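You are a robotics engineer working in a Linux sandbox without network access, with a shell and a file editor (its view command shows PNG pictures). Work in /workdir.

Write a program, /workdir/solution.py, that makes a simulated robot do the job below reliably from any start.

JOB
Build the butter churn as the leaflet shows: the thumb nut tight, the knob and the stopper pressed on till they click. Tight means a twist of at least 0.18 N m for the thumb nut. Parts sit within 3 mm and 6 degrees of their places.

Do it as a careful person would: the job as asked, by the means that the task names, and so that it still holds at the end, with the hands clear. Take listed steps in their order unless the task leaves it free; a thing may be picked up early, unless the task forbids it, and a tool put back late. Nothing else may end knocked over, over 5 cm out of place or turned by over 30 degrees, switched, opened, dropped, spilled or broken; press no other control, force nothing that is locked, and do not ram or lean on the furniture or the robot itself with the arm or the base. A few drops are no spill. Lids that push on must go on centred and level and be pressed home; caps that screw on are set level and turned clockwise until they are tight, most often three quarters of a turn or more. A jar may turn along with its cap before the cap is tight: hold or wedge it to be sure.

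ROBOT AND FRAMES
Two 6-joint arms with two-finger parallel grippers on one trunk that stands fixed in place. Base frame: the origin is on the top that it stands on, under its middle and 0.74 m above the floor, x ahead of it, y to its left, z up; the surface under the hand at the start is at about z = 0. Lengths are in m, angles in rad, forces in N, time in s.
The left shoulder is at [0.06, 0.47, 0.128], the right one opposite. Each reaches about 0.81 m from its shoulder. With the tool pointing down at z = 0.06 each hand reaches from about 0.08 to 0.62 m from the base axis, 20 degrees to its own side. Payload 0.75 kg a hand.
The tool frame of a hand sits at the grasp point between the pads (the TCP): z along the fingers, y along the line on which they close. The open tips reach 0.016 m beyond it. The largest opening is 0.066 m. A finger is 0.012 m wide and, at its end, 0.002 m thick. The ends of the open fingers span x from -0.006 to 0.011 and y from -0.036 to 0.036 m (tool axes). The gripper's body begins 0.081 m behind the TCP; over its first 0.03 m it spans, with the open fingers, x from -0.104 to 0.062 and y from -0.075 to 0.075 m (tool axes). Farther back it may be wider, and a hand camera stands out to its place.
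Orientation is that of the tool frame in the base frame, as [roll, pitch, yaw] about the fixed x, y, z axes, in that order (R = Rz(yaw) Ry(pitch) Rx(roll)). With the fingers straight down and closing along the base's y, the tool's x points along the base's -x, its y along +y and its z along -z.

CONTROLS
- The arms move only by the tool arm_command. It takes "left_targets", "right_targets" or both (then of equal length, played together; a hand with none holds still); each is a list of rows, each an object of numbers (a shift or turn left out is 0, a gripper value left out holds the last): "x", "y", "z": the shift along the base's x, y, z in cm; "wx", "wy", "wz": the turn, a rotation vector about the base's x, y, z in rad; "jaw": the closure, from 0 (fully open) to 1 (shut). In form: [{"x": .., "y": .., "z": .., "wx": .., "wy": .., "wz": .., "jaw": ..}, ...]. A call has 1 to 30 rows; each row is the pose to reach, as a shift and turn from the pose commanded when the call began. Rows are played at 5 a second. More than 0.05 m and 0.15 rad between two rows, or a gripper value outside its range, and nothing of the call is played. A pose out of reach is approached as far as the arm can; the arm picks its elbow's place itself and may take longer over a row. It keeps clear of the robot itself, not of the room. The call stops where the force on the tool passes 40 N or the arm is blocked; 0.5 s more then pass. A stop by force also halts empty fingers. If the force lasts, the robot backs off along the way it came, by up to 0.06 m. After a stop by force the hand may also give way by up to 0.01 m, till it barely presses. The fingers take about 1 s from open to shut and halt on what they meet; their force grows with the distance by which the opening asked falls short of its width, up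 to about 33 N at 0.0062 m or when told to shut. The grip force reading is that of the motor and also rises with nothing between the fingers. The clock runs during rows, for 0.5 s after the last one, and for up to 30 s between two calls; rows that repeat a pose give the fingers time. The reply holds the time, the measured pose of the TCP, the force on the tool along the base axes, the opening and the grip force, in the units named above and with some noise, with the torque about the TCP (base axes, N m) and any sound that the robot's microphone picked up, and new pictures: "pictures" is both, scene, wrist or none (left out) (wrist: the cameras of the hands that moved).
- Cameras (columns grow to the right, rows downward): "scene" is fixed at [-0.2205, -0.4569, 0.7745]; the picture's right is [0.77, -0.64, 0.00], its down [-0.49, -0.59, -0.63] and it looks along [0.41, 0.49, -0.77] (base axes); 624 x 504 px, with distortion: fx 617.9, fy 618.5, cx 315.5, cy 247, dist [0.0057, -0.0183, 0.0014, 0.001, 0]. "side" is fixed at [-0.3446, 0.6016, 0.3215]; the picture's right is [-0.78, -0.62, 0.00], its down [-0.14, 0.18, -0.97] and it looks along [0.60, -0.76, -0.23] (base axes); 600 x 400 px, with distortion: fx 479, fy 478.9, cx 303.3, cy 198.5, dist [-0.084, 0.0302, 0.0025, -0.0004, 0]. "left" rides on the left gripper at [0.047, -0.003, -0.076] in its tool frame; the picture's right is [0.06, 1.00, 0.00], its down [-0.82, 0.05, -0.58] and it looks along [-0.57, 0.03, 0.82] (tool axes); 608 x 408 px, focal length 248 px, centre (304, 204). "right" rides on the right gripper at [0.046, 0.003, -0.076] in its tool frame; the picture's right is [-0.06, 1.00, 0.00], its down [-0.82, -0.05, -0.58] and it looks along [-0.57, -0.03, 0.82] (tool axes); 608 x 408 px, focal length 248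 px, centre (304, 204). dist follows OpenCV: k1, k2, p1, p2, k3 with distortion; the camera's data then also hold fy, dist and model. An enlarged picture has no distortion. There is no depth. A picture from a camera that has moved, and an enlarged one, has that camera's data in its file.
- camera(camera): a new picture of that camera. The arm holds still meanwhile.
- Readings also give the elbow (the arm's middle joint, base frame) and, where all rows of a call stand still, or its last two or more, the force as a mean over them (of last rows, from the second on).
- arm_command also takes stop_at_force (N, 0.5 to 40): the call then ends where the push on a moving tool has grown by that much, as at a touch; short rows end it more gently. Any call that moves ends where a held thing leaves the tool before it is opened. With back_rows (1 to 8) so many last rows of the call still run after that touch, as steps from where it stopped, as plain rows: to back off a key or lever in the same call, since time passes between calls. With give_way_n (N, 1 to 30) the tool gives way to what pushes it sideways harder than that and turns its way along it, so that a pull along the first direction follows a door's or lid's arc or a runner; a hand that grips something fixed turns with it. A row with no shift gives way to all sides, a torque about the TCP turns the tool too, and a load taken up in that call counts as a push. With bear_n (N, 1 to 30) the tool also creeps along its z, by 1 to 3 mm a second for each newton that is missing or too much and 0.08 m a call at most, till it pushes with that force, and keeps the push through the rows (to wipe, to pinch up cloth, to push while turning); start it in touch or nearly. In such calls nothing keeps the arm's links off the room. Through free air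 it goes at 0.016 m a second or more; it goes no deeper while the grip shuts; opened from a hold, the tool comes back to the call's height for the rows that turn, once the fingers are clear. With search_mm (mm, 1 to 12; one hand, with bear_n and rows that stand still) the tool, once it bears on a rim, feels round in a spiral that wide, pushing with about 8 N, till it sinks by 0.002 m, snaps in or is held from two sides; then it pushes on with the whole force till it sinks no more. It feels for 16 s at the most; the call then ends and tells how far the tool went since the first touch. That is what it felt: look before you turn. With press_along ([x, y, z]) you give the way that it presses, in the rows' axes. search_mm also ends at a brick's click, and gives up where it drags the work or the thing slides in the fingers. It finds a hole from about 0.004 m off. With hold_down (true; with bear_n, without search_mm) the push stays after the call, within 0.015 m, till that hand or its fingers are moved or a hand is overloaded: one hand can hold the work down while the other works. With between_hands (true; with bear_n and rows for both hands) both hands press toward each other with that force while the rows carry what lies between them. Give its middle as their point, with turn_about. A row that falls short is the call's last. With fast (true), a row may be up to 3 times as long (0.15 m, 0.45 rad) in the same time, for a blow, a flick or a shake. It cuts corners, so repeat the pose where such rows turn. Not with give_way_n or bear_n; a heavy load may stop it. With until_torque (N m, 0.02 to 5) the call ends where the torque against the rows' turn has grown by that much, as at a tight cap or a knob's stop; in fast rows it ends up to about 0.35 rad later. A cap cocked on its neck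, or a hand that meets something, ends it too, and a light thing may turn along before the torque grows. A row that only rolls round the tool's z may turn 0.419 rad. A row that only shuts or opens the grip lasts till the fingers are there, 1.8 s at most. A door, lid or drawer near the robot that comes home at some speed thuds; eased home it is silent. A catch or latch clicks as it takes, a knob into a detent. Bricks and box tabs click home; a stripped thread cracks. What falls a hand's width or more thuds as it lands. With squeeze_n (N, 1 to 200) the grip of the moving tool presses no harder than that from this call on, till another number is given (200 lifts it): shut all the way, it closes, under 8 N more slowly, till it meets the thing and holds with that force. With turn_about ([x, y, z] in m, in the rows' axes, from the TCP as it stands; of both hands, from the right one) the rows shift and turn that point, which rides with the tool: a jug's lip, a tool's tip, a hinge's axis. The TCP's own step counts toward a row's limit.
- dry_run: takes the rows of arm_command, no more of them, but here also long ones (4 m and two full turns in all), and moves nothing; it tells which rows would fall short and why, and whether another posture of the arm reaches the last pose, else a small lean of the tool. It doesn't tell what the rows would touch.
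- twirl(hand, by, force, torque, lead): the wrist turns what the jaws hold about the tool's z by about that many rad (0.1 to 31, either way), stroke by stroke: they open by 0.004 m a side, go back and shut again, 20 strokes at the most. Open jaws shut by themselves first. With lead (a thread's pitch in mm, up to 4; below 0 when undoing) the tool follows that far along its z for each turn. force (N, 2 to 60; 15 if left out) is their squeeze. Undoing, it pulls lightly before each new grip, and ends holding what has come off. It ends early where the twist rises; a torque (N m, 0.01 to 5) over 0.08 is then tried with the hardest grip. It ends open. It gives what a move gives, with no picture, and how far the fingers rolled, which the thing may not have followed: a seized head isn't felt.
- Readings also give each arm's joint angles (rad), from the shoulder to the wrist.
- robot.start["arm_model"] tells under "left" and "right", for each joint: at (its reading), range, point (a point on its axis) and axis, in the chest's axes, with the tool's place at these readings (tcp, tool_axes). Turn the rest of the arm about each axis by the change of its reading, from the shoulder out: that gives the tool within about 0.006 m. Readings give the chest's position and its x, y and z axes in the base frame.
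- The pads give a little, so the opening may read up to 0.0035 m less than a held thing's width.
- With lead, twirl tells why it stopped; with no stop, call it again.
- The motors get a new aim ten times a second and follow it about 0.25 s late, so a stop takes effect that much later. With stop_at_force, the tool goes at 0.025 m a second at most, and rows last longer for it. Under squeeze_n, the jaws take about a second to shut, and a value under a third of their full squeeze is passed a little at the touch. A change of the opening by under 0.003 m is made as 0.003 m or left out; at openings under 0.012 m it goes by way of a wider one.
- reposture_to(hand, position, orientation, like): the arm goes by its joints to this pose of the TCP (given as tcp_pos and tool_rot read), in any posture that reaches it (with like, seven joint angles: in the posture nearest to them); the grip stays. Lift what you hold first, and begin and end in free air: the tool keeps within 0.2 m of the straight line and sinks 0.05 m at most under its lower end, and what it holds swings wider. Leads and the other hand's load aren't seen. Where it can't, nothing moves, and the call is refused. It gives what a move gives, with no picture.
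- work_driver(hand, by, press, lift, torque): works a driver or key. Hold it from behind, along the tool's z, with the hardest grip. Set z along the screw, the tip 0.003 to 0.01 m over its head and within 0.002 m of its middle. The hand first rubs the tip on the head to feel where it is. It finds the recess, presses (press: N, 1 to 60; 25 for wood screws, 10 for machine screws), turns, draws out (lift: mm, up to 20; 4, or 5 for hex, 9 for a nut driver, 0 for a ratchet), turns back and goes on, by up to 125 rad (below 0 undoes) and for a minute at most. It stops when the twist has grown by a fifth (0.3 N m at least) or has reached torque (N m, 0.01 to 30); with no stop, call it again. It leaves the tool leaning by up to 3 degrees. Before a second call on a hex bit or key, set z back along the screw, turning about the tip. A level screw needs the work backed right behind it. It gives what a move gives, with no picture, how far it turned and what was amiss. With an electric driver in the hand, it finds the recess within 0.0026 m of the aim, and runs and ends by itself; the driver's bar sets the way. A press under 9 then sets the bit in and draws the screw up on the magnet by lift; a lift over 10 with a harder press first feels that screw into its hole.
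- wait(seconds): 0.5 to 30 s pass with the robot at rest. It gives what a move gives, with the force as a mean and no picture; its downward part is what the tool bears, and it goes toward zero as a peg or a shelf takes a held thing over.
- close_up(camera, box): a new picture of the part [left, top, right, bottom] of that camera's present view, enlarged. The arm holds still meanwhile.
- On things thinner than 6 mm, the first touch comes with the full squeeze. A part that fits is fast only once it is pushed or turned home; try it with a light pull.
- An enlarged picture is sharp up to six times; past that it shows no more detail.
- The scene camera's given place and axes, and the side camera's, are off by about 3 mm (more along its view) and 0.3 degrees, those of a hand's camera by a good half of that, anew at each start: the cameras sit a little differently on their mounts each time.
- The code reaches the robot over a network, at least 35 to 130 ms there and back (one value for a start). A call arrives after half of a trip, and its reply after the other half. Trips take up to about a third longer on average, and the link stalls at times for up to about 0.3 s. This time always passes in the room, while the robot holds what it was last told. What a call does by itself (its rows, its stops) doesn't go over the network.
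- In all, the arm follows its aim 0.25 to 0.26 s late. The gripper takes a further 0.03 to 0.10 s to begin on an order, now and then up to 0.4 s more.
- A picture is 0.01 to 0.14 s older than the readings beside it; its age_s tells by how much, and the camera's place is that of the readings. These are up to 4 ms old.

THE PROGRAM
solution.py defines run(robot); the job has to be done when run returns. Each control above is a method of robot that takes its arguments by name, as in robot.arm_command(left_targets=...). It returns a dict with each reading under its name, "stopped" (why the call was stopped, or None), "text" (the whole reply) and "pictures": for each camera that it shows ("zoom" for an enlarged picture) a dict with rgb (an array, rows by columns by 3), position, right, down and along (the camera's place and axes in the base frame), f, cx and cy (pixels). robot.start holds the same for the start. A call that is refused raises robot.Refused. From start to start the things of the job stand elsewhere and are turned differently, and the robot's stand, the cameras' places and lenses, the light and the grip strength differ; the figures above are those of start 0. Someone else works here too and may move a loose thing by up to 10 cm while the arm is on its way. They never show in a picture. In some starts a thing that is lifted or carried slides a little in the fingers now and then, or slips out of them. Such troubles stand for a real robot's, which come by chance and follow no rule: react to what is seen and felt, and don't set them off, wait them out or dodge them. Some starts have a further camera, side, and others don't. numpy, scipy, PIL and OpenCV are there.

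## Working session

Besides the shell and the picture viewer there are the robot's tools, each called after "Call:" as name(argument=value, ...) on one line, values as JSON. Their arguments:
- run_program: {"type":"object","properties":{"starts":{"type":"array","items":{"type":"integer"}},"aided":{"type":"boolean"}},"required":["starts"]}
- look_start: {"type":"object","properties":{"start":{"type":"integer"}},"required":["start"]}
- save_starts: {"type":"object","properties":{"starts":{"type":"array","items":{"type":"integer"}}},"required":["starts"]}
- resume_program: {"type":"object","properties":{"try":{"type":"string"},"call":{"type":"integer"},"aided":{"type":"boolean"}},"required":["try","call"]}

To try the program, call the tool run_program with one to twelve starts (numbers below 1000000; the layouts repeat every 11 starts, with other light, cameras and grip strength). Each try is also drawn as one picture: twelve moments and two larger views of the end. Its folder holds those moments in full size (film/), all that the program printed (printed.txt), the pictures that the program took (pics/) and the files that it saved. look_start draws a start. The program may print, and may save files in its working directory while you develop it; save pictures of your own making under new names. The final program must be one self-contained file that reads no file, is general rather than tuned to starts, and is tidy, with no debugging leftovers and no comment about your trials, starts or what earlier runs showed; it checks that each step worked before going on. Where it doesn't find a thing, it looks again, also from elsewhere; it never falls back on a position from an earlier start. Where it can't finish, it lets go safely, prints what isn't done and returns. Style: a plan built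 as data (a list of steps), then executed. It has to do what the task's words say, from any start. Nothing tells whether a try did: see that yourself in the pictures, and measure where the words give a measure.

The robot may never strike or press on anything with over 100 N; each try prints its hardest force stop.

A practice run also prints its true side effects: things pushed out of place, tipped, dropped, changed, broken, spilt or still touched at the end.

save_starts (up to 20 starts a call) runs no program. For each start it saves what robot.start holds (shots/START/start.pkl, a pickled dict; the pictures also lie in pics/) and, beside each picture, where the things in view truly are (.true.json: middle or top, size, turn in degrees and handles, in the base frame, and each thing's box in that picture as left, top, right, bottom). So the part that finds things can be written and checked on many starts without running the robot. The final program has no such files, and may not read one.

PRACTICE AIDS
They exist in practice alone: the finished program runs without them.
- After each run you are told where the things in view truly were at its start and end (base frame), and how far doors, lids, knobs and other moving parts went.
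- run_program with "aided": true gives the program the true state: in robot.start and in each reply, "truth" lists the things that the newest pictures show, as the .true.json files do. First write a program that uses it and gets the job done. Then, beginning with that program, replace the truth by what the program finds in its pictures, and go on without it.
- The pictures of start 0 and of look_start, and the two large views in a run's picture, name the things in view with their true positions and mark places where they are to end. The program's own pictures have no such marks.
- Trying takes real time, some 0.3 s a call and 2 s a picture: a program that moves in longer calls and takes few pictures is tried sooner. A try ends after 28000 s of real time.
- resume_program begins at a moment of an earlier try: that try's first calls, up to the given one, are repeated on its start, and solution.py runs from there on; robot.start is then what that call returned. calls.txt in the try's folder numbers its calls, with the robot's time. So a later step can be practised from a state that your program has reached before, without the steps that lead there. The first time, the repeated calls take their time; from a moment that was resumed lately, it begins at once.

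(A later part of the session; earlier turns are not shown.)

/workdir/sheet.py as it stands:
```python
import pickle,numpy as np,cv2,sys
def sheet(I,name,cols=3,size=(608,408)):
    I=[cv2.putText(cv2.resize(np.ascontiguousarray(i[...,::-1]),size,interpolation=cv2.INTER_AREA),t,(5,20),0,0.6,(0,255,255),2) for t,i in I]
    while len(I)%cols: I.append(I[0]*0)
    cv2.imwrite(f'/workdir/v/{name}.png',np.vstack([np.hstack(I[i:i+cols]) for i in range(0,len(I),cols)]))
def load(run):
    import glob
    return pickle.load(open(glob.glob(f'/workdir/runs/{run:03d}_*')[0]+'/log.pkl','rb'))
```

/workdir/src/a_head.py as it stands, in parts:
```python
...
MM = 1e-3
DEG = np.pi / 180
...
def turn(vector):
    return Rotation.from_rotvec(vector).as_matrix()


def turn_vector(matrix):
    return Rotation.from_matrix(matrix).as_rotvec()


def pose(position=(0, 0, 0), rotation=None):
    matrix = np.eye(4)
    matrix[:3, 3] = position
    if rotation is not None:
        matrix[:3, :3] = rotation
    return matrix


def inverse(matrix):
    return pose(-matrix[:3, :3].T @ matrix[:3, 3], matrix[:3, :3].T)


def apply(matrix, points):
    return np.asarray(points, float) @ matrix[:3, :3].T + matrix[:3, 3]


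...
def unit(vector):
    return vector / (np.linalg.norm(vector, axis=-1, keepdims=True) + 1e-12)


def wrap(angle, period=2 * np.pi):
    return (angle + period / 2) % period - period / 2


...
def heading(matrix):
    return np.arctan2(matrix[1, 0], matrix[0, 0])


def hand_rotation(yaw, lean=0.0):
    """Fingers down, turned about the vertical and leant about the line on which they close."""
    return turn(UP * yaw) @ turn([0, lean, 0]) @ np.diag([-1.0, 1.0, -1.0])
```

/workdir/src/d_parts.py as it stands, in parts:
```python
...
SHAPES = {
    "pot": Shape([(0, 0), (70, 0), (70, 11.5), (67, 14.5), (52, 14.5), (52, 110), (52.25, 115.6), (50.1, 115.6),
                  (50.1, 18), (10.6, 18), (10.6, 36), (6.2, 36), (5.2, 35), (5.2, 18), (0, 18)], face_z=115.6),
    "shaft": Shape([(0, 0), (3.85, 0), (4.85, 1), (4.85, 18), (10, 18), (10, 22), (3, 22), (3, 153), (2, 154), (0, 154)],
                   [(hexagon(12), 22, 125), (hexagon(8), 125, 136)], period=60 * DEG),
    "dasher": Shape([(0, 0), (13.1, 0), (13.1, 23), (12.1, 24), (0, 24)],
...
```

```bash
cd /workdir
python3 - <<'E'
from sheet import *
import json,glob
fs=['shots/0/pics/000_side.png','shots/3/pics/000_scene.png','shots/5/pics/000_scene.png']
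fs+=sorted(glob.glob('runs/007_start1/film/*'))[4:10:2]
sheet([('',cv2.imread(f)[...,::-1]) for f in fs],'a')
for k in range(11):
    for t in json.load(open(f'shots/{k}/pics/000_scene.true.json'))['things']:
        if 'leaflet' in t['name']: print(k,t['centre'],t['size'],t['yaw'])
s=pickle.load(open('shots/0/start.pkl','rb')); print(s['arm_model']['right'])
E
```

```text
0 [0.449, -0.028, 0.133] [0.42, 0.193, 0.265] -96.0
1 [0.474, -0.049, 0.133] [0.42, 0.193, 0.265] -86.0
2 [0.459, -0.034, 0.133] [0.42, 0.193, 0.265] -86.0
4 [0.48, -0.058, 0.133] [0.42, 0.193, 0.265] -88.0
5 [0.453, -0.022, 0.133] [0.42, 0.193, 0.265] -93.0
6 [0.464, -0.069, 0.133] [0.42, 0.193, 0.265] -99.0
7 [0.457, -0.077, 0.133] [0.42, 0.193, 0.265] -90.0
8 [0.451, -0.037, 0.133] [0.42, 0.193, 0.265] -84.0
9 [0.484, -0.052, 0.133] [0.42, 0.193, 0.265] -95.0
10 [0.453, -0.044, 0.133] [0.42, 0.193, 0.265] -94.0
{'at': [0.85294, -0.06772, 0.0, 1.29975, -0.00052, 1.91934, 0.85067], 'range': [[-3.05433, 3.05433], [-1.81514, 1.22173], [0.0, 0.0], [0.03491, 3.10669], [-3.05433, 3.05433], [-1.8326, 2.19911], [-3.05433, 3.05433]], 'point': [[0.06, -0.47, -0.048], [0.06, -0.47, 0.0], [0.06, -0.47, 0.0], [0.0857, -0.4405, 0.3034], [0.2098, -0.2984, 0.3698], [0.2719, -0.2274, 0.4031], [0.2712, -0.2282, 0.2983]], 'axis': [[0.0, 0.0, 1.0], [-0.7532, 0.6578, 0.0], [0.0, 0.0, 0.0], [-0.7532, 0.6578, 0.0], [0.6204, 0.7104, 0.3323], [-0.7531, 0.658, -0.0006], [-0.006, -0.0077, -1.0]], 'slides': [False, False, False, False, False, False, False], 'tcp': [0.2708, -0.2289, 0.2033], 'tool_axes': [[-1.0, -0.0013, 0.0052], [-0.0013, 1.0, -0.0077], [-0.0052, -0.0077, -1.0]]}
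```

View /workdir/v/a.png

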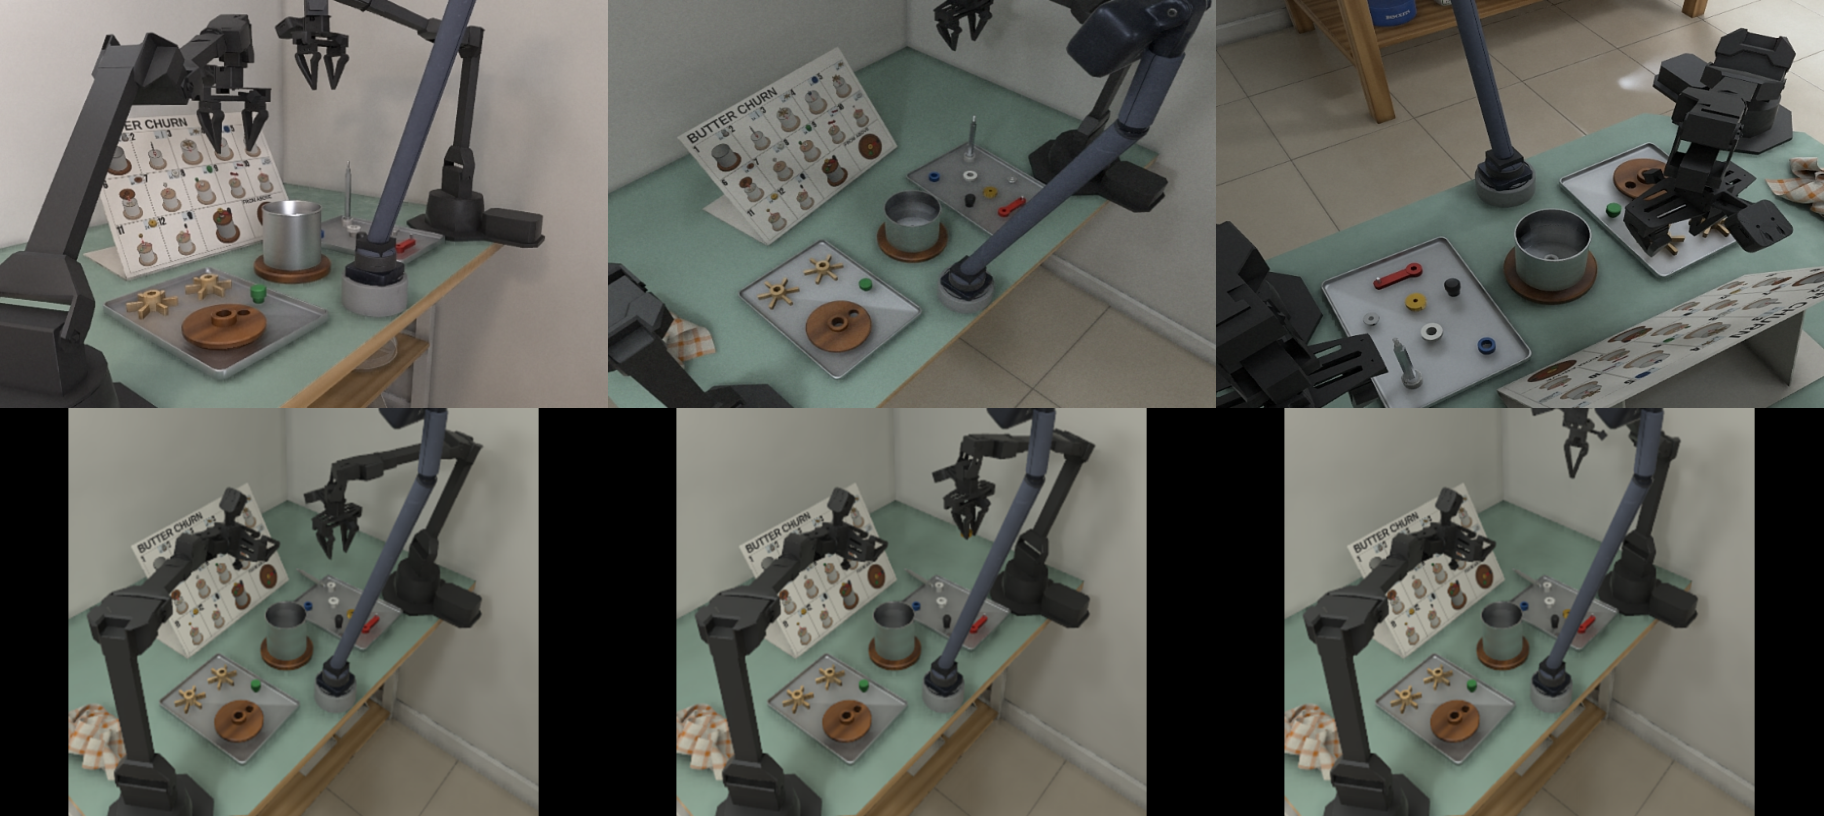

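```bash
cd /workdir
cat > src/b_arm.py <<'E'


# ---------------------------------------------------------------- arms

JOINTS = [0, 1, 3, 4, 5, 6]
HALF_DEADBAND = np.array([3.5, 17.0, 5.0, 4.0, 5.5, 6.0]) * 1e-3
WAIST_LIMIT = 1.315
WIDEST = 66 * MM


class Setback(Exception):
    """A step didn't go as it should; it may be tried again."""


class Link:
    """The robot with its newest readings."""

    def __init__(self, robot):
        self.robot, self.reading = robot, robot.start

    def call(self, name, **arguments):
        try:
            reply = getattr(self.robot, name)(**arguments)
        except self.robot.Refused as refusal:
            raise Setback(f"{name} was refused: {refusal}") from None
        if "left_tcp_pos" in reply:
            self.reading = reply
        return reply


class Chain:
    """Kinematics of one arm."""

    def __init__(self, start, side):
        model = start["arm_model"][side]
        chest = pose(start["chest position"], Rotation.from_matrix(np.array(start["chest axes"]).T).as_matrix())
        self.zero = np.array(model["at"])[JOINTS]
        self.limits = np.array(model["range"])[JOINTS]
        self.limits[0, 1] = WAIST_LIMIT
        self.points = apply(chest, np.array(model["point"])[JOINTS])
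        self.axes = unit(np.array(model["axis"])[JOINTS] @ chest[:3, :3].T)
        self.tool = chest @ pose(model["tcp"], Rotation.from_matrix(np.array(model["tool_axes"]).T).as_matrix())

    def forward(self, joints, jacobian=False):
        turns = turn(self.axes * (joints - self.zero)[:, None])
        carried, axes, points = np.eye(4), np.zeros((6, 3)), np.zeros((6, 3))
        for j, (point, rotation) in enumerate(zip(self.points, turns)):
            axes[j], points[j] = carried[:3, :3] @ self.axes[j], apply(carried, point)
            carried = carried @ pose(point - rotation @ point, rotation)
        tool = carried @ self.tool
        return (tool, np.vstack([np.cross(axes, tool[:3, 3] - points).T, axes.T])) if jacobian else tool

    def solve(self, goal, joints):
        """Joint angles near the given ones that reach the goal, or None."""
        joints = np.array(joints, float)
        for _ in range(40):
            tool, jacobian = self.forward(joints, True)
            error = np.r_[goal[:3, 3] - tool[:3, 3], turn_vector(goal[:3, :3] @ tool[:3, :3].T)]
            if np.abs(error).max() < 1e-5:
                return joints
            step = np.linalg.solve(jacobian.T @ jacobian + 1e-7 * np.eye(6), jacobian.T @ error)
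            joints += step * min(1.0, 0.4 / np.abs(step).max())
        return None

    def upright_posture(self, goal):
        """Joint angles with the elbow up and the wrist bent down that come near the goal."""
        joints = np.array([1.0, 0.1, 2.0, 0.0, 1.0, 0.0])
        joints[5] = heading(inverse(self.forward(joints)) @ goal) * np.sign(self.axes[5] @ self.tool[:3, 2])
        return joints


class Arm:
    """Moves one arm. Its true joint angles are the read ones plus offsets. Each joint's command leads its goal
    by that joint's friction band, whose middle and width are learnt on the way."""

    def __init__(self, link, side):
        self.link, self.side = link, side
        self.chain = Chain(link.reading, side)
        self.offsets = np.zeros(6)
        self.band = np.stack([np.zeros(6), HALF_DEADBAND], 1)
        self.band_doubt = np.array([np.diag([0.01, 0.25 * half]) ** 2 for half in HALF_DEADBAND])
        self.joints = self.command = np.array(self.read("joint angles"))[JOINTS]

    def read(self, name):
        return self.link.reading[f"{self.side}_{name}"]

    def call(self, name, **arguments):
        reply = self.link.call(name, **arguments)
        self.joints = np.array(self.read("joint angles"))[JOINTS]
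        return reply

    @property
    def tool(self):
        return self.chain.forward(self.joints + self.offsets)

    @property
    def opening(self):
        return self.read("grip_width")

    def solve(self, goal, near=None, margin=0.0):
        """Read joint angles that truly bring the tool to the goal, or None."""
        joints = self.chain.solve(goal, self.chain.upright_posture(goal) if near is None else near + self.offsets)
        if joints is None:
            return None
        joints = joints - self.offsets
        if near is None:
            joints = wrap(joints)
        low, high = self.chain.limits.T
        return joints if ((joints > low + margin) & (joints < high - margin)).all() else None

    def rows(self, commands, jaw=None):
        origin = self.chain.forward(self.command)
        rows = []
        for command in commands:
            goal = self.chain.forward(command)
            values = np.r_[100 * (goal[:3, 3] - origin[:3, 3]), turn_vector(goal[:3, :3] @ origin[:3, :3].T)]
            rows.append(dict(zip(("x", "y", "z", "wx", "wy", "wz"), values.tolist())))
            if jaw is not None:
                rows[-1]["jaw"] = float(jaw)
        return rows

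    def send(self, commands, opening=None, **options):
        """Plays joint commands; tells whether they were played to their end."""
        jaw = None if opening is None else np.clip(1 - opening / WIDEST, 0, 1)
        reply = self.call("arm_command", **{f"{self.side}_targets": self.rows(commands, jaw)}, **options)
        if reply["stopped"] or "out of reach" in reply["text"] or "bear_n" in options:
            self.forget_command()
        else:
            self.command = np.array(commands[-1])
        return not reply["stopped"] and "out of reach" not in reply["text"]

    def forget_command(self):
        self.command = self.joints
        self.band[:, 0] = 0
        self.band_doubt[:, 0, 0] += 0.015 ** 2

    def follow(self, path, opening=None, learn=True, **options):
        """Goes through a list of read joint angles."""
        steps = np.diff(np.vstack([self.joints, path]), axis=0)
        travel = np.abs(steps).sum(0)
        signs = np.sign(steps) * (travel > 1.0e-3)
        commands = np.array(path) + self.band[:, 0] + self.band[:, 1] * signs
        for first in range(0, len(commands), 30):
            if not self.send(commands[first:first + 30], opening, **options):
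                return False
        if learn:
            self.learn_band(signs[-1], travel)
        return True

    def learn_band(self, signs, travel):
        lead = self.command - self.joints
        for j in np.flatnonzero(signs):
            doubt = self.band_doubt[j]
            doubt += np.diag([0.001 + 0.02 * min(travel.max(), 0.4), 0.0003 + 0.002 * min(travel[j], 0.4)]) ** 2
            row = np.array([1.0, signs[j]])
            gain = doubt @ row / (row @ doubt @ row + 0.0018 ** 2)
            self.band[j] += gain * (lead[j] - row @ self.band[j])
            doubt -= np.outer(gain, row @ doubt)
        self.band[:, 1] = np.clip(self.band[:, 1], 0.3 * HALF_DEADBAND, 2.0 * HALF_DEADBAND)

    @staticmethod
    def shares(length, ease=True):
        """How far along each row lies, on a way that is so many full rows long."""
        count = int(np.ceil(max(length, 1e-3)))
        shares = np.arange(1, count + 1) / count
        return np.r_[0.3 / count, shares[:-1], 1 - 0.3 / count, 1] if ease else shares

    def line(self, goal, stride, joints=None):
        """Joint angles along the straight line to a pose."""
        joints = self.joints if joints is None else joints
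        origin = self.chain.forward(joints + self.offsets)
        shift = goal[:3, 3] - origin[:3, 3]
        spin = turn_vector(goal[:3, :3] @ origin[:3, :3].T)
        length = max(np.linalg.norm(shift) / stride, np.linalg.norm(spin) / 0.06)
        path = []
        for share in self.shares(length, np.linalg.norm(shift) > 12 * MM):
            joints = self.solve(pose(origin[:3, 3] + share * shift, turn(share * spin) @ origin[:3, :3]), joints, -0.005)
            if joints is None:
                raise Setback(f"the {self.side} arm can't reach {np.round(goal[:3, 3], 3)}")
            path.append(joints)
        return path

    def arc(self, start, end):
        """Joint angles along the way on which all joints turn evenly."""
        jacobians = [self.chain.forward(start + share * (end - start), True)[1] for share in (0, 0.5, 1)]
        speeds = np.abs(np.linalg.norm((np.array(jacobians) @ (end - start)).reshape(3, 2, 3), axis=2)).max(0)
        return [start + share * (end - start) for share in self.shares(max(speeds[0] / 0.03, speeds[1] / 0.11))]

    def permits(self, path):
        """Whether the robot itself finds the whole path within reach."""
        rows = self.rows(path[(len(path) - 1) % 3::3][-30:])
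        return "every row is in reach" in self.link.call("dry_run", **{f"{self.side}_targets": rows})["text"]

    def move(self, goal, stride=20 * MM, **options):
        if not self.follow(self.line(goal, stride), **options):
            raise Setback(f"the {self.side} arm was stopped: {self.link.reading['stopped']}")

    def grip(self, opening, squeeze=None):
        self.send([self.command] * 2, opening, **({} if squeeze is None else {"squeeze_n": squeeze}))
E
cat > explink.py <<'E'


import pickle,time
LOG=[]
_call=Link.call
def _logged(s,name,**kw):
    r=_call(s,name,**kw)
    LOG.append(dict(name=name,kw=kw,r=r,reading={k:v for k,v in s.reading.items() if k not in('pictures','arm_model')}))
    return r
Link.call=_logged
E
cat src/a_head.py src/b_arm.py explink.py > solution.py; cat >> solution.py <<'E'

def run(robot):
    L=Link(robot); LOG.append(dict(r=robot.start))
    try:
        for side,s in(('right',-1),('left',1)):
            a=Arm(L,side)
            for x,y in ((0.15,0.25 if s<0 else 0.2),(0.27,0.25 if s<0 else 0.2),(0.22,0.06 if s<0 else 0.0),(0.22,0.28)):
                q=a.solve(pose([x,s*y,0.22],hand_rotation(0,12*DEG)))
                p=a.arc(a.joints,q); print(side,x,y,len(p),a.permits(p),a.follow(p),(a.tool[:3,3]*1e3).round(1))
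                if y!=0.28:
                    L.call('camera',camera=side); L.call('close_up',camera=side,box=[152,0,456,204])
        L.call('camera',camera='scene')
    finally: pickle.dump(LOG,open('log.pkl','wb'))
E
```

```text
(no output)
```

Call:
run_program(starts=[3,4,5,6], aided=true)

```text
start 3: the program crashed; ended at 11 s after 14 calls; force stops 0; side effects: none; picture: runs/008_start3/film.png
truly, at the start (base frame, m): churn pot middle [0.17, -0.044, 0.058], turned -74.0 degrees; churn shaft middle [0.255, -0.327, 0.081], turned -95.0 degrees; wooden dasher middle [0.243, 0.233, 0.016], turned -91.0 degrees; blue spacer middle [0.265, -0.218, 0.011], turned -95.0 degrees; wooden dasher middle [0.229, 0.137, 0.016], turned -91.0 degrees; churn lid middle [0.106, 0.212, 0.018], turned -91.0 degrees; white bush middle [0.205, -0.268, 0.014], turned -95.0 degrees; red crank middle [0.079, -0.252, 0.016], turned -95.0 degrees; steel washer middle [0.133, -0.323, 0.016], turned -95.0 degrees; green stopper middle [0.139, 0.114, 0.016], turned -91.0 degrees; thumb nut middle [0.141, -0.257, 0.012], turned -95.0 degrees; black knob middle [0.151, -0.2, 0.021], turned -95.0 degrees; napkin middle [0.315, 0.443, 0.02], its own corners [[0.324, 0.457, 0.001], [0.218, 0.387, 0.003], [0.215, 0.483, 0.008], [0.319, 0.418, 0.054]], 19% lying open; shaft tray middle [0.17, -0.264, 0.011], turned -95.0 degrees; spice box middle [0.306, 0.397, -0.165], turned -90.0 degrees
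truly, at the end (base frame, m): churn pot middle [0.17, -0.044, 0.058], turned -74.0 degrees; churn shaft middle [0.255, -0.327, 0.081], turned -95.0 degrees; wooden dasher middle [0.243, 0.233, 0.016], turned -91.0 degrees; blue spacer middle [0.265, -0.218, 0.011], turned -95.0 degrees; wooden dasher middle [0.229, 0.137, 0.016], turned -91.0 degrees; churn lid middle [0.106, 0.212, 0.018], turned -91.0 degrees; white bush middle [0.205, -0.268, 0.014], turned -95.0 degrees; red crank middle [0.079, -0.252, 0.016], turned -95.0 degrees; steel washer middle [0.133, -0.323, 0.016], turned -95.0 degrees; green stopper middle [0.139, 0.114, 0.016], turned -91.0 degrees; thumb nut middle [0.141, -0.257, 0.012], turned -95.0 degrees; black knob middle [0.151, -0.2, 0.021], turned -95.0 degrees; shaft tray middle [0.17, -0.264, 0.011], turned -95.0 degrees; napkin middle [0.315, 0.443, 0.02], its own corners [[0.324, 0.457, 0.001], [0.218, 0.387, 0.003], [0.215, 0.483, 0.008], [0.319, 0.418, 0.054]], 19% lying open; churn leaflet middle [0.481, -0.033, 0.133], turned -83.0 degrees; spice box middle [0.306, 0.397, -0.165], turned -90.0 degrees
right 0.15 0.25 14 True True [ 150.  -250.2  223.4]
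right 0.27 0.25 7 True True [ 269.5 -251.8  215.3]
right 0.22 0.06 10 True True [221.  -59.4 215.4]
right 0.22 0.28 10 True True [ 220.5 -277.9  223.5]
Traceback (most recent call last):
  File "solution.py", line 275, in run
    a=Arm(L,side)
  File "solution.py", line 138, in __init__
    self.chain = Chain(link.reading, side)
                 ~~~~~^^^^^^^^^^^^^^^^^^^^
  File "solution.py", line 95, in __init__
    model = start["arm_model"][side]
            ~~~~~^^^^^^^^^^^^^
KeyError: 'arm_model'

start 4: the program crashed; ended at 11 s after 14 calls; force stops 0; side effects: none; picture: runs/008_start4/film.png
truly, at the start (base frame, m): churn pot middle [0.196, -0.047, 0.058], turned -100.0 degrees; churn shaft middle [0.256, -0.321, 0.081], turned -92.0 degrees; wooden dasher middle [0.257, 0.241, 0.016], turned -89.0 degrees; blue spacer middle [0.26, -0.211, 0.011], turned -92.0 degrees; wooden dasher middle [0.246, 0.144, 0.016], turned -89.0 degrees; churn lid middle [0.12, 0.215, 0.018], turned -89.0 degrees; white bush middle [0.203, -0.264, 0.014], turned -92.0 degrees; red crank middle [0.077, -0.255, 0.016], turned -92.0 degrees; steel washer middle [0.134, -0.323, 0.016], turned -92.0 degrees; green stopper middle [0.157, 0.119, 0.016], turned -89.0 degrees; thumb nut middle [0.139, -0.257, 0.012], turned -92.0 degrees; black knob middle [0.146, -0.2, 0.021], turned -92.0 degrees; napkin middle [0.315, 0.443, 0.02], its own corners [[0.324, 0.457, 0.001], [0.218, 0.387, 0.003], [0.215, 0.483, 0.008], [0.319, 0.418, 0.054]], 19% lying open; shaft tray middle [0.168, -0.263, 0.011], turned -92.0 degrees; churn leaflet middle [0.48, -0.058, 0.133], turned -88.0 degrees; dasher tray middle [0.176, 0.191, 0.007], turned -89.0 degrees
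truly, at the end (base frame, m): churn pot middle [0.196, -0.047, 0.058], turned -100.0 degrees; churn shaft middle [0.256, -0.321, 0.081], turned -92.0 degrees; wooden dasher middle [0.257, 0.241, 0.016], turned -89.0 degrees; blue spacer middle [0.26, -0.211, 0.011], turned -92.0 degrees; wooden dasher middle [0.246, 0.144, 0.016], turned -89.0 degrees; churn lid middle [0.12, 0.215, 0.018], turned -89.0 degrees; white bush middle [0.203, -0.264, 0.014], turned -92.0 degrees; red crank middle [0.077, -0.255, 0.016], turned -92.0 degrees; steel washer middle [0.134, -0.323, 0.016], turned -92.0 degrees; green stopper middle [0.157, 0.119, 0.016], turned -89.0 degrees; thumb nut middle [0.139, -0.257, 0.012], turned -92.0 degrees; black knob middle [0.146, -0.2, 0.021], turned -92.0 degrees; napkin middle [0.315, 0.443, 0.02], its own corners [[0.324, 0.457, 0.001], [0.218, 0.387, 0.003], [0.215, 0.483, 0.008], [0.319, 0.418, 0.054]], 19% lying open; shaft tray middle [0.168, -0.263, 0.011], turned -92.0 degrees; churn leaflet middle [0.48, -0.058, 0.133], turned -88.0 degrees; dasher tray middle [0.176, 0.191, 0.007], turned -89.0 degrees
right 0.15 0.25 8 True True [ 147.2 -249.5  221. ]
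right 0.27 0.25 7 True True [ 271.  -253.9  215.8]
right 0.22 0.06 10 True True [221.5 -60.1 215.6]
right 0.22 0.28 10 True True [ 220.  -277.9  224.4]
Traceback (most recent call last):
  File "solution.py", line 275, in run
    a=Arm(L,side)
  File "solution.py", line 138, in __init__
    self.chain = Chain(link.reading, side)
                 ~~~~~^^^^^^^^^^^^^^^^^^^^
  File "solution.py", line 95, in __init__
    model = start["arm_model"][side]
            ~~~~~^^^^^^^^^^^^^
KeyError: 'arm_model'

start 5: the program crashed; ended at 11 s after 14 calls; force stops 0; side effects: none; picture: runs/008_start5/film.png
truly, at the start (base frame, m): churn pot middle [0.202, -0.045, 0.058], turned -81.0 degrees; churn shaft middle [0.275, -0.311, 0.081], turned -92.0 degrees; wooden dasher middle [0.255, 0.23, 0.016], turned -90.0 degrees; blue spacer middle [0.279, -0.201, 0.011], turned -92.0 degrees; wooden dasher middle [0.243, 0.134, 0.016], turned -90.0 degrees; churn lid middle [0.118, 0.207, 0.018], turned -90.0 degrees; white bush middle [0.222, -0.254, 0.014], turned -92.0 degrees; red crank middle [0.096, -0.245, 0.016], turned -92.0 degrees; steel washer middle [0.153, -0.314, 0.016], turned -92.0 degrees; green stopper middle [0.153, 0.11, 0.016], turned -90.0 degrees; thumb nut middle [0.158, -0.247, 0.012], turned -92.0 degrees; black knob middle [0.165, -0.19, 0.021], turned -92.0 degrees; churn leaflet middle [0.453, -0.022, 0.133], turned -93.0 degrees; dasher tray middle [0.173, 0.182, 0.007], turned -90.0 degrees; shaft tray middle [0.187, -0.253, 0.011], turned -92.0 degrees
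truly, at the end (base frame, m): churn pot middle [0.202, -0.045, 0.058], turned -81.0 degrees; churn shaft middle [0.275, -0.311, 0.081], turned -92.0 degrees; wooden dasher middle [0.255, 0.23, 0.016], turned -90.0 degrees; blue spacer middle [0.279, -0.201, 0.011], turned -92.0 degrees; wooden dasher middle [0.243, 0.134, 0.016], turned -90.0 degrees; churn lid middle [0.118, 0.207, 0.018], turned -90.0 degrees; white bush middle [0.222, -0.254, 0.014], turned -92.0 degrees; red crank middle [0.096, -0.245, 0.016], turned -92.0 degrees; steel washer middle [0.153, -0.314, 0.016], turned -92.0 degrees; green stopper middle [0.153, 0.11, 0.016], turned -90.0 degrees; thumb nut middle [0.158, -0.247, 0.012], turned -92.0 degrees; black knob middle [0.165, -0.19, 0.021], turned -92.0 degrees; churn leaflet middle [0.453, -0.022, 0.133], turned -93.0 degrees; shaft tray middle [0.187, -0.253, 0.011], turned -92.0 degrees; dasher tray middle [0.173, 0.182, 0.007], turned -90.0 degrees
right 0.15 0.25 13 True True [ 150.6 -249.7  222.4]
right 0.27 0.25 7 True True [ 269.6 -252.2  215.6]
right 0.22 0.06 10 True True [230.5 -65.1 221.3]
right 0.22 0.28 10 True True [ 216.7 -273.9  220.4]
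Traceback (most recent call last):
  File "solution.py", line 275, in run
    a=Arm(L,side)
  File "solution.py", line 138, in __init__
    self.chain = Chain(link.reading, side)
                 ~~~~~^^^^^^^^^^^^^^^^^^^^
  File "solution.py", line 95, in __init__
    model = start["arm_model"][side]
            ~~~~~^^^^^^^^^^^^^
KeyError: 'arm_model'

start 6: the program crashed; ended at 10 s after 14 calls; force stops 1, the hardest at 49 N; side effects: none; picture: runs/008_start6/film.png
truly, at the start (base frame, m): churn pot middle [0.195, -0.045, 0.058], turned -70.0 degrees; churn shaft middle [0.26, -0.314, 0.081], turned -89.0 degrees; wooden dasher middle [0.242, 0.242, 0.016], turned -89.0 degrees; blue spacer middle [0.257, -0.204, 0.011], turned -89.0 degrees; wooden dasher middle [0.232, 0.145, 0.016], turned -89.0 degrees; churn lid middle [0.106, 0.216, 0.018], turned -89.0 degrees; white bush middle [0.204, -0.261, 0.014], turned -89.0 degrees; red crank middle [0.076, -0.26, 0.016], turned -89.0 degrees; steel washer middle [0.138, -0.324, 0.016], turned -89.0 degrees; green stopper middle [0.142, 0.12, 0.016], turned -89.0 degrees; thumb nut middle [0.138, -0.257, 0.012], turned -89.0 degrees; black knob middle [0.142, -0.2, 0.021], turned -89.0 degrees; churn leaflet middle [0.464, -0.069, 0.133], turned -99.0 degrees; dasher tray middle [0.161, 0.192, 0.007], turned -89.0 degrees; shaft tray middle [0.169, -0.262, 0.011], turned -89.0 degrees
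truly, at the end (base frame, m): churn pot middle [0.195, -0.045, 0.058], turned -70.0 degrees; churn shaft middle [0.26, -0.314, 0.081], turned -89.0 degrees; wooden dasher middle [0.242, 0.242, 0.016], turned -89.0 degrees; blue spacer middle [0.257, -0.204, 0.011], turned -89.0 degrees; wooden dasher middle [0.232, 0.145, 0.016], turned -89.0 degrees; churn lid middle [0.106, 0.216, 0.018], turned -89.0 degrees; white bush middle [0.204, -0.261, 0.014], turned -89.0 degrees; red crank middle [0.076, -0.26, 0.016], turned -89.0 degrees; steel washer middle [0.138, -0.324, 0.016], turned -89.0 degrees; green stopper middle [0.142, 0.12, 0.016], turned -89.0 degrees; thumb nut middle [0.138, -0.257, 0.012], turned -89.0 degrees; black knob middle [0.142, -0.2, 0.021], turned -89.0 degrees; shaft tray middle [0.169, -0.262, 0.011], turned -89.0 degrees; churn leaflet middle [0.464, -0.069, 0.133], turned -99.0 degrees; dasher tray middle [0.161, 0.192, 0.007], turned -89.0 degrees
right 0.15 0.25 13 True True [ 150.1 -250.1  223. ]
right 0.27 0.25 7 True True [ 268.9 -251.6  214.9]
right 0.22 0.06 10 True False [ 274.6 -136.4  222.6]
right 0.22 0.28 8 True True [ 218.9 -282.8  226.6]
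Traceback (most recent call last):
  File "solution.py", line 275, in run
    a=Arm(L,side)
  File "solution.py", line 138, in __init__
    self.chain = Chain(link.reading, side)
                 ~~~~~^^^^^^^^^^^^^^^^^^^^
  File "solution.py", line 95, in __init__
    model = start["arm_model"][side]
            ~~~~~^^^^^^^^^^^^^
KeyError: 'arm_model'
```

```bash
ls -la --time-style=full-iso /workdir/runs/*/log.pkl | tail -4
```

```text
-rw-r--r-- 1 agent agent  7679612 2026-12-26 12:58:11.348534191 +0000 /workdir/runs/008_start3/log.pkl
-rw-r--r-- 1 agent agent  7679219 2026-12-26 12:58:10.288578413 +0000 /workdir/runs/008_start4/log.pkl
-rw-r--r-- 1 agent agent  7674219 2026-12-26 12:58:10.551306111 +0000 /workdir/runs/008_start5/log.pkl
-rw-r--r-- 1 agent agent  7674791 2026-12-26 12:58:08.519306025 +0000 /workdir/runs/008_start6/log.pkl
```

```bash
cd /workdir; python3 - <<'E'
import pickle
L=pickle.load(open('runs/008_start6/log.pkl','rb'))
for e in L[1:]:
    if e['r'].get('stopped'): print(e['r']['stopped'],'|',e['r']['text'][:900], e['r']['left_tcp_pos'],L[0]['r']['left_tcp_pos'])
E
sed -i 's/self.chain = Chain(link.reading, side)/self.chain = Chain(link.robot.start, side)/' src/b_arm.py
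cat src/a_head.py src/b_arm.py explink.py > solution.py; cat >> solution.py <<'E'

def run(robot):
    L=Link(robot); LOG.append(dict(r=robot.start))
    try:
        for side,s in(('left',1),('right',-1)):
            a=Arm(L,side)
            for x,y in ((0.27,0.25 if s<0 else 0.2),(0.15,0.25 if s<0 else 0.2),(0.22,0.06 if s<0 else 0.0),(0.22,0.28)):
                if s>0 and y==0: continue
                q=a.solve(pose([x,s*y,0.22],hand_rotation(0,12*DEG)))
                p=a.arc(a.joints,q); a.follow(p)
                if y!=0.28:
                    L.call('camera',camera=side); L.call('close_up',camera=side,box=[152,0,456,204])
        L.call('camera',camera='scene')
    finally: pickle.dump(LOG,open('log.pkl','wb'))
E
```

```text
stopped in row 9 (right hand): the force on the tool passed its limit at 49 N (the readings are from after the stop) (hand on the other arm); the commanded pose is now the measured one | clock: 8.0
left_tcp_pos: [0.307, 0.0263, 0.2338]
left_tool_rot: [3.115, 0.005, -3.107]
left_contact_force: [3.0, -4.6, 5.0]
left_wrist_torque: [0.16, 0.12, -0.02]
left_grip_width: 0.0661
left_grip_force: 0.0
left_joint angles: [1.07, 0.66, 0.0, 0.555, -0.016, 1.948, 1.098]
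left_elbow: [0.1711, 0.268, 0.329]
right_tcp_pos: [0.2746, -0.1366, 0.2229]
right_tool_rot: [-3.096, -0.194, 3.034]
right_contact_force: [5.8, 6.7, 3.6]
right_wrist_torque: [-0.11, 0.19, 0.01]
right_grip_width: 0.0661
right_grip_force: 0.0
right_joint angles: [0.927, 0.22, 0.0, 1.316, 0.147, 1.745, 1.045]
right_elbow: [0.1338, -0.371, 0.408]
right joints allow a turn about the tool's z of: [1.92, -4.014]
chest position: [0.0001, 0.0, 0.128]
chest axes: [[1.0, 0.0001, 0.0], [-0.0001, 1.0, 0.0], [0.0, 0.0, 1.0]]
stops so far: 1, the hardest at 49 N
stopped in row 9 (right hand): the force on the tool passed its limit at  [0.307, 0.0263, 0.2338] [0.2901, 0.0107, 0.2249]
```

Call:
run_program(starts=[3,6,7,8,9], aided=true)

```text
start 3: the program ran to its end; ended at 17 s after 18 calls; force stops 0; side effects: none; picture: runs/009_start3/film.png
truly, at the start (base frame, m): churn pot middle [0.17, -0.044, 0.058], turned -74.0 degrees; churn shaft middle [0.255, -0.327, 0.081], turned -95.0 degrees; wooden dasher middle [0.243, 0.233, 0.016], turned -91.0 degrees; blue spacer middle [0.265, -0.218, 0.011], turned -95.0 degrees; wooden dasher middle [0.229, 0.137, 0.016], turned -91.0 degrees; churn lid middle [0.106, 0.212, 0.018], turned -91.0 degrees; white bush middle [0.205, -0.268, 0.014], turned -95.0 degrees; red crank middle [0.079, -0.252, 0.016], turned -95.0 degrees; steel washer middle [0.133, -0.323, 0.016], turned -95.0 degrees; green stopper middle [0.139, 0.114, 0.016], turned -91.0 degrees; thumb nut middle [0.141, -0.257, 0.012], turned -95.0 degrees; black knob middle [0.151, -0.2, 0.021], turned -95.0 degrees; napkin middle [0.315, 0.443, 0.02], its own corners [[0.324, 0.457, 0.001], [0.218, 0.387, 0.003], [0.215, 0.483, 0.008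], [0.319, 0.418, 0.054]], 19% lying open; shaft tray middle [0.17, -0.264, 0.011], turned -95.0 degrees; spice box middle [0.306, 0.397, -0.165], turned -90.0 degrees
truly, at the end (base frame, m): churn pot middle [0.17, -0.044, 0.058], turned -74.0 degrees; churn shaft middle [0.255, -0.327, 0.081], turned -95.0 degrees; wooden dasher middle [0.243, 0.233, 0.016], turned -91.0 degrees; blue spacer middle [0.265, -0.218, 0.011], turned -95.0 degrees; wooden dasher middle [0.229, 0.137, 0.016], turned -91.0 degrees; churn lid middle [0.106, 0.212, 0.018], turned -91.0 degrees; white bush middle [0.205, -0.268, 0.014], turned -95.0 degrees; red crank middle [0.079, -0.252, 0.016], turned -95.0 degrees; steel washer middle [0.133, -0.323, 0.016], turned -95.0 degrees; green stopper middle [0.139, 0.114, 0.016], turned -91.0 degrees; thumb nut middle [0.141, -0.257, 0.012], turned -95.0 degrees; black knob middle [0.151, -0.2, 0.021], turned -95.0 degrees; shaft tray middle [0.17, -0.264, 0.011], turned -95.0 degrees; dasher tray middle [0.16, 0.186, 0.007], turned -91.0 degrees; napkin middle [0.315, 0.443, 0.02], its own corners [[0.324, 0.457, 0.001], [0.218, 0.387, 0.003], [0.215, 0.483, 0.008], [0.319, 0.418, 0.054]], 19% lying open; churn leaflet middle [0.481, -0.033, 0.133], turned -83.0 degrees

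start 6: the program ran to its end; ended at 17 s after 18 calls; force stops 0; side effects: none; picture: runs/009_start6/film.png
truly, at the start (base frame, m): churn pot middle [0.195, -0.045, 0.058], turned -70.0 degrees; churn shaft middle [0.26, -0.314, 0.081], turned -89.0 degrees; wooden dasher middle [0.242, 0.242, 0.016], turned -89.0 degrees; blue spacer middle [0.257, -0.204, 0.011], turned -89.0 degrees; wooden dasher middle [0.232, 0.145, 0.016], turned -89.0 degrees; churn lid middle [0.106, 0.216, 0.018], turned -89.0 degrees; white bush middle [0.204, -0.261, 0.014], turned -89.0 degrees; red crank middle [0.076, -0.26, 0.016], turned -89.0 degrees; steel washer middle [0.138, -0.324, 0.016], turned -89.0 degrees; green stopper middle [0.142, 0.12, 0.016], turned -89.0 degrees; thumb nut middle [0.138, -0.257, 0.012], turned -89.0 degrees; black knob middle [0.142, -0.2, 0.021], turned -89.0 degrees; churn leaflet middle [0.464, -0.069, 0.133], turned -99.0 degrees; dasher tray middle [0.161, 0.192, 0.007], turned -89.0 degrees; shaft tray middle [0.169, -0.262, 0.011], turned -89.0 degrees
truly, at the end (base frame, m): churn pot middle [0.195, -0.045, 0.058], turned -70.0 degrees; churn shaft middle [0.26, -0.314, 0.081], turned -89.0 degrees; wooden dasher middle [0.242, 0.242, 0.016], turned -89.0 degrees; blue spacer middle [0.257, -0.204, 0.011], turned -89.0 degrees; wooden dasher middle [0.232, 0.145, 0.016], turned -89.0 degrees; churn lid middle [0.106, 0.216, 0.018], turned -89.0 degrees; white bush middle [0.204, -0.261, 0.014], turned -89.0 degrees; red crank middle [0.076, -0.26, 0.016], turned -89.0 degrees; steel washer middle [0.138, -0.324, 0.016], turned -89.0 degrees; green stopper middle [0.142, 0.12, 0.016], turned -89.0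 degrees; thumb nut middle [0.138, -0.257, 0.012], turned -89.0 degrees; black knob middle [0.142, -0.2, 0.021], turned -89.0 degrees; shaft tray middle [0.169, -0.262, 0.011], turned -89.0 degrees; dasher tray middle [0.161, 0.192, 0.007], turned -89.0 degrees; napkin middle [0.315, 0.443, 0.02], its own corners [[0.324, 0.457, 0.001], [0.218, 0.387, 0.003], [0.215, 0.483, 0.008], [0.319, 0.418, 0.054]], 19% lying open; churn leaflet middle [0.464, -0.069, 0.133], turned -99.0 degrees

start 7: the program ran to its end; ended at 17 s after 18 calls; force stops 0; side effects: none; picture: runs/009_start7/film.png
truly, at the start (base frame, m): churn pot middle [0.202, -0.053, 0.058], turned -84.0 degrees; churn shaft middle [0.257, -0.328, 0.081], turned -93.0 degrees; wooden dasher middle [0.255, 0.23, 0.016], turned -90.0 degrees; blue spacer middle [0.262, -0.218, 0.011], turned -93.0 degrees; wooden dasher middle [0.243, 0.134, 0.016], turned -90.0 degrees; churn lid middle [0.118, 0.207, 0.018], turned -90.0 degrees; white bush middle [0.205, -0.27, 0.014], turned -93.0 degrees; red crank middle [0.078, -0.26, 0.016], turned -93.0 degrees; steel washer middle [0.135, -0.329, 0.016], turned -93.0 degrees; green stopper middle [0.153, 0.11, 0.016], turned -90.0 degrees; thumb nut middle [0.14, -0.262, 0.012], turned -93.0 degrees; black knob middle [0.148, -0.205, 0.021], turned -93.0 degrees; napkin middle [0.315, 0.443, 0.02], its own corners [[0.324, 0.457, 0.001], [0.218, 0.387, 0.003], [0.215, 0.483, 0.008], [0.319, 0.418, 0.054]], 19% lying open; shaft tray middle [0.17, -0.269, 0.011], turned -93.0 degrees; churn leaflet middle [0.457, -0.077, 0.133], turned -90.0 degrees; dasher tray middle [0.173, 0.182, 0.007], turned -90.0 degrees
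truly, at the end (base frame, m): churn pot middle [0.202, -0.053, 0.058], turned -84.0 degrees; churn shaft middle [0.257, -0.328, 0.081], turned -93.0 degrees; wooden dasher middle [0.255, 0.23, 0.016], turned -90.0 degrees; blue spacer middle [0.262, -0.218, 0.011], turned -93.0 degrees; wooden dasher middle [0.243, 0.134, 0.016], turned -90.0 degrees; churn lid middle [0.118, 0.207, 0.018], turned -90.0 degrees; white bush middle [0.205, -0.27, 0.014], turned -93.0 degrees; red crank middle [0.078, -0.26, 0.016], turned -93.0 degrees; steel washer middle [0.135, -0.329, 0.016], turned -93.0 degrees; green stopper middle [0.153, 0.11, 0.016], turned -90.0 degrees; thumb nut middle [0.14, -0.262, 0.012], turned -93.0 degrees; black knob middle [0.148, -0.205, 0.021], turned -93.0 degrees; shaft tray middle [0.17, -0.269, 0.011], turned -93.0 degrees; dasher tray middle [0.173, 0.182, 0.007], turned -90.0 degrees; napkin middle [0.315, 0.443, 0.02], its own corners [[0.324, 0.457, 0.001], [0.218, 0.387, 0.003], [0.215, 0.483, 0.008], [0.319, 0.418, 0.054]], 19% lying open; churn leaflet middle [0.457, -0.077, 0.133], turned -90.0 degrees

start 8: the program ran to its end; ended at 18 s after 18 calls; force stops 0; side effects: none; picture: runs/009_start8/film.png
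truly, at the start (base frame, m): churn pot middle [0.17, -0.037, 0.058], turned -115.0 degrees; churn shaft middle [0.262, -0.311, 0.081], turned -92.0 degrees; wooden dasher middle [0.238, 0.238, 0.016], turned -90.0 degrees; blue spacer middle [0.265, -0.201, 0.011], turned -92.0 degrees; wooden dasher middle [0.226, 0.142, 0.016], turned -90.0 degrees; churn lid middle [0.101, 0.215, 0.018], turned -90.0 degrees; white bush middle [0.208, -0.255, 0.014], turned -92.0 degrees; red crank middle [0.082, -0.246, 0.016], turned -92.0 degrees; steel washer middle [0.14, -0.314, 0.016], turned -92.0 degrees; green stopper middle [0.136, 0.118, 0.016], turned -90.0 degrees; thumb nut middle [0.144, -0.248, 0.012], turned -92.0 degrees; black knob middle [0.15, -0.191, 0.021], turned -92.0 degrees; napkin middle [0.315, 0.443, 0.02], its own corners [[0.324, 0.457, 0.001], [0.218, 0.387, 0.003], [0.215, 0.483, 0.008], [0.319, 0.418, 0.054]], 19% lying open; shaft tray middle [0.173, -0.254, 0.011], turned -92.0 degrees; churn leaflet middle [0.451, -0.037, 0.133], turned -84.0 degrees; dasher tray middle [0.156, 0.19, 0.007], turned -90.0 degrees
truly, at the end (base frame, m): churn pot middle [0.17, -0.037, 0.058], turned -115.0 degrees; churn shaft middle [0.262, -0.311, 0.081], turned -92.0 degrees; wooden dasher middle [0.238, 0.238, 0.016], turned -90.0 degrees; blue spacer middle [0.265, -0.201, 0.011], turned -92.0 degrees; wooden dasher middle [0.226, 0.142, 0.016], turned -90.0 degrees; churn lid middle [0.101, 0.215, 0.018], turned -90.0 degrees; white bush middle [0.208, -0.255, 0.014], turned -92.0 degrees; red crank middle [0.082, -0.246, 0.016], turned -92.0 degrees; steel washer middle [0.14, -0.314, 0.016], turned -92.0 degrees; green stopper middle [0.136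, 0.118, 0.016], turned -90.0 degrees; thumb nut middle [0.144, -0.248, 0.012], turned -92.0 degrees; black knob middle [0.15, -0.191, 0.021], turned -92.0 degrees; shaft tray middle [0.173, -0.254, 0.011], turned -92.0 degrees; dasher tray middle [0.156, 0.19, 0.007], turned -90.0 degrees; napkin middle [0.315, 0.443, 0.02], its own corners [[0.324, 0.457, 0.001], [0.218, 0.387, 0.003], [0.215, 0.483, 0.008], [0.319, 0.418, 0.054]], 19% lying open; churn leaflet middle [0.451, -0.037, 0.133], turned -84.0 degrees

start 9: the program ran to its end; ended at 16 s after 18 calls; force stops 0; side effects: none; picture: runs/009_start9/film.png
truly, at the start (base frame, m): churn pot middle [0.198, -0.051, 0.058], turned -91.0 degrees; churn shaft middle [0.263, -0.306, 0.081], turned -88.0 degrees; wooden dasher middle [0.256, 0.233, 0.016], turned -92.0 degrees; blue spacer middle [0.26, -0.196, 0.011], turned -88.0 degrees; wooden dasher middle [0.24, 0.137, 0.016], turned -92.0 degrees; churn lid middle [0.118, 0.215, 0.018], turned -92.0 degrees; white bush middle [0.206, -0.252, 0.014], turned -88.0 degrees; red crank middle [0.079, -0.252, 0.016], turned -88.0 degrees; steel washer middle [0.141, -0.316, 0.016], turned -88.0 degrees; green stopper middle [0.149, 0.117, 0.016], turned -92.0 degrees; thumb nut middle [0.141, -0.249, 0.012], turned -88.0 degrees; black knob middle [0.145, -0.192, 0.021], turned -88.0 degrees; napkin middle [0.315, 0.443, 0.02], its own corners [[0.324, 0.457, 0.001], [0.218, 0.387, 0.003], [0.215, 0.483, 0.008], [0.319, 0.418, 0.054]], 19% lying open; shaft tray middle [0.171, -0.253, 0.011], turned -88.0 degrees; churn leaflet middle [0.484, -0.052, 0.133], turned -95.0 degrees; spice box middle [0.306, 0.397, -0.165], turned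 -90.0 degrees
truly, at the end (base frame, m): churn pot middle [0.198, -0.051, 0.058], turned -91.0 degrees; churn shaft middle [0.263, -0.306, 0.081], turned -88.0 degrees; wooden dasher middle [0.256, 0.233, 0.016], turned -92.0 degrees; blue spacer middle [0.26, -0.196, 0.011], turned -88.0 degrees; wooden dasher middle [0.24, 0.137, 0.016], turned -92.0 degrees; churn lid middle [0.118, 0.215, 0.018], turned -92.0 degrees; white bush middle [0.206, -0.252, 0.014], turned -88.0 degrees; red crank middle [0.079, -0.252, 0.016], turned -88.0 degrees; steel washer middle [0.141, -0.316, 0.016], turned -88.0 degrees; green stopper middle [0.149, 0.117, 0.016], turned -92.0 degrees; thumb nut middle [0.141, -0.249, 0.012], turned -88.0 degrees; black knob middle [0.145, -0.192, 0.021], turned -88.0 degrees; shaft tray middle [0.171, -0.253, 0.011], turned -88.0 degrees; dasher tray middle [0.172, 0.188, 0.007], turned -92.0 degrees; napkin middle [0.315, 0.443, 0.02], its own corners [[0.324, 0.457, 0.001], [0.218, 0.387, 0.003], [0.215, 0.483, 0.008], [0.319, 0.418, 0.054]], 19% lying open; churn leaflet middle [0.484, -0.052, 0.133], turned -95.0 degrees
```

```bash
cd /workdir; python3 - <<'E'
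from sheet import *
o=[]
for s in (7,9):
    L=pickle.load(open(f'runs/009_start{s}/log.pkl','rb'))
    P=[p['rgb'] for e in L[1:] for p in e['r'].get('pictures',{}).values()]
    o+=[('',P[i]) for i in ((0,2,4,6,7,8) if s==7 else (1,5,7))]
sheet(o,'a')
E
```

```text
(no output)
```

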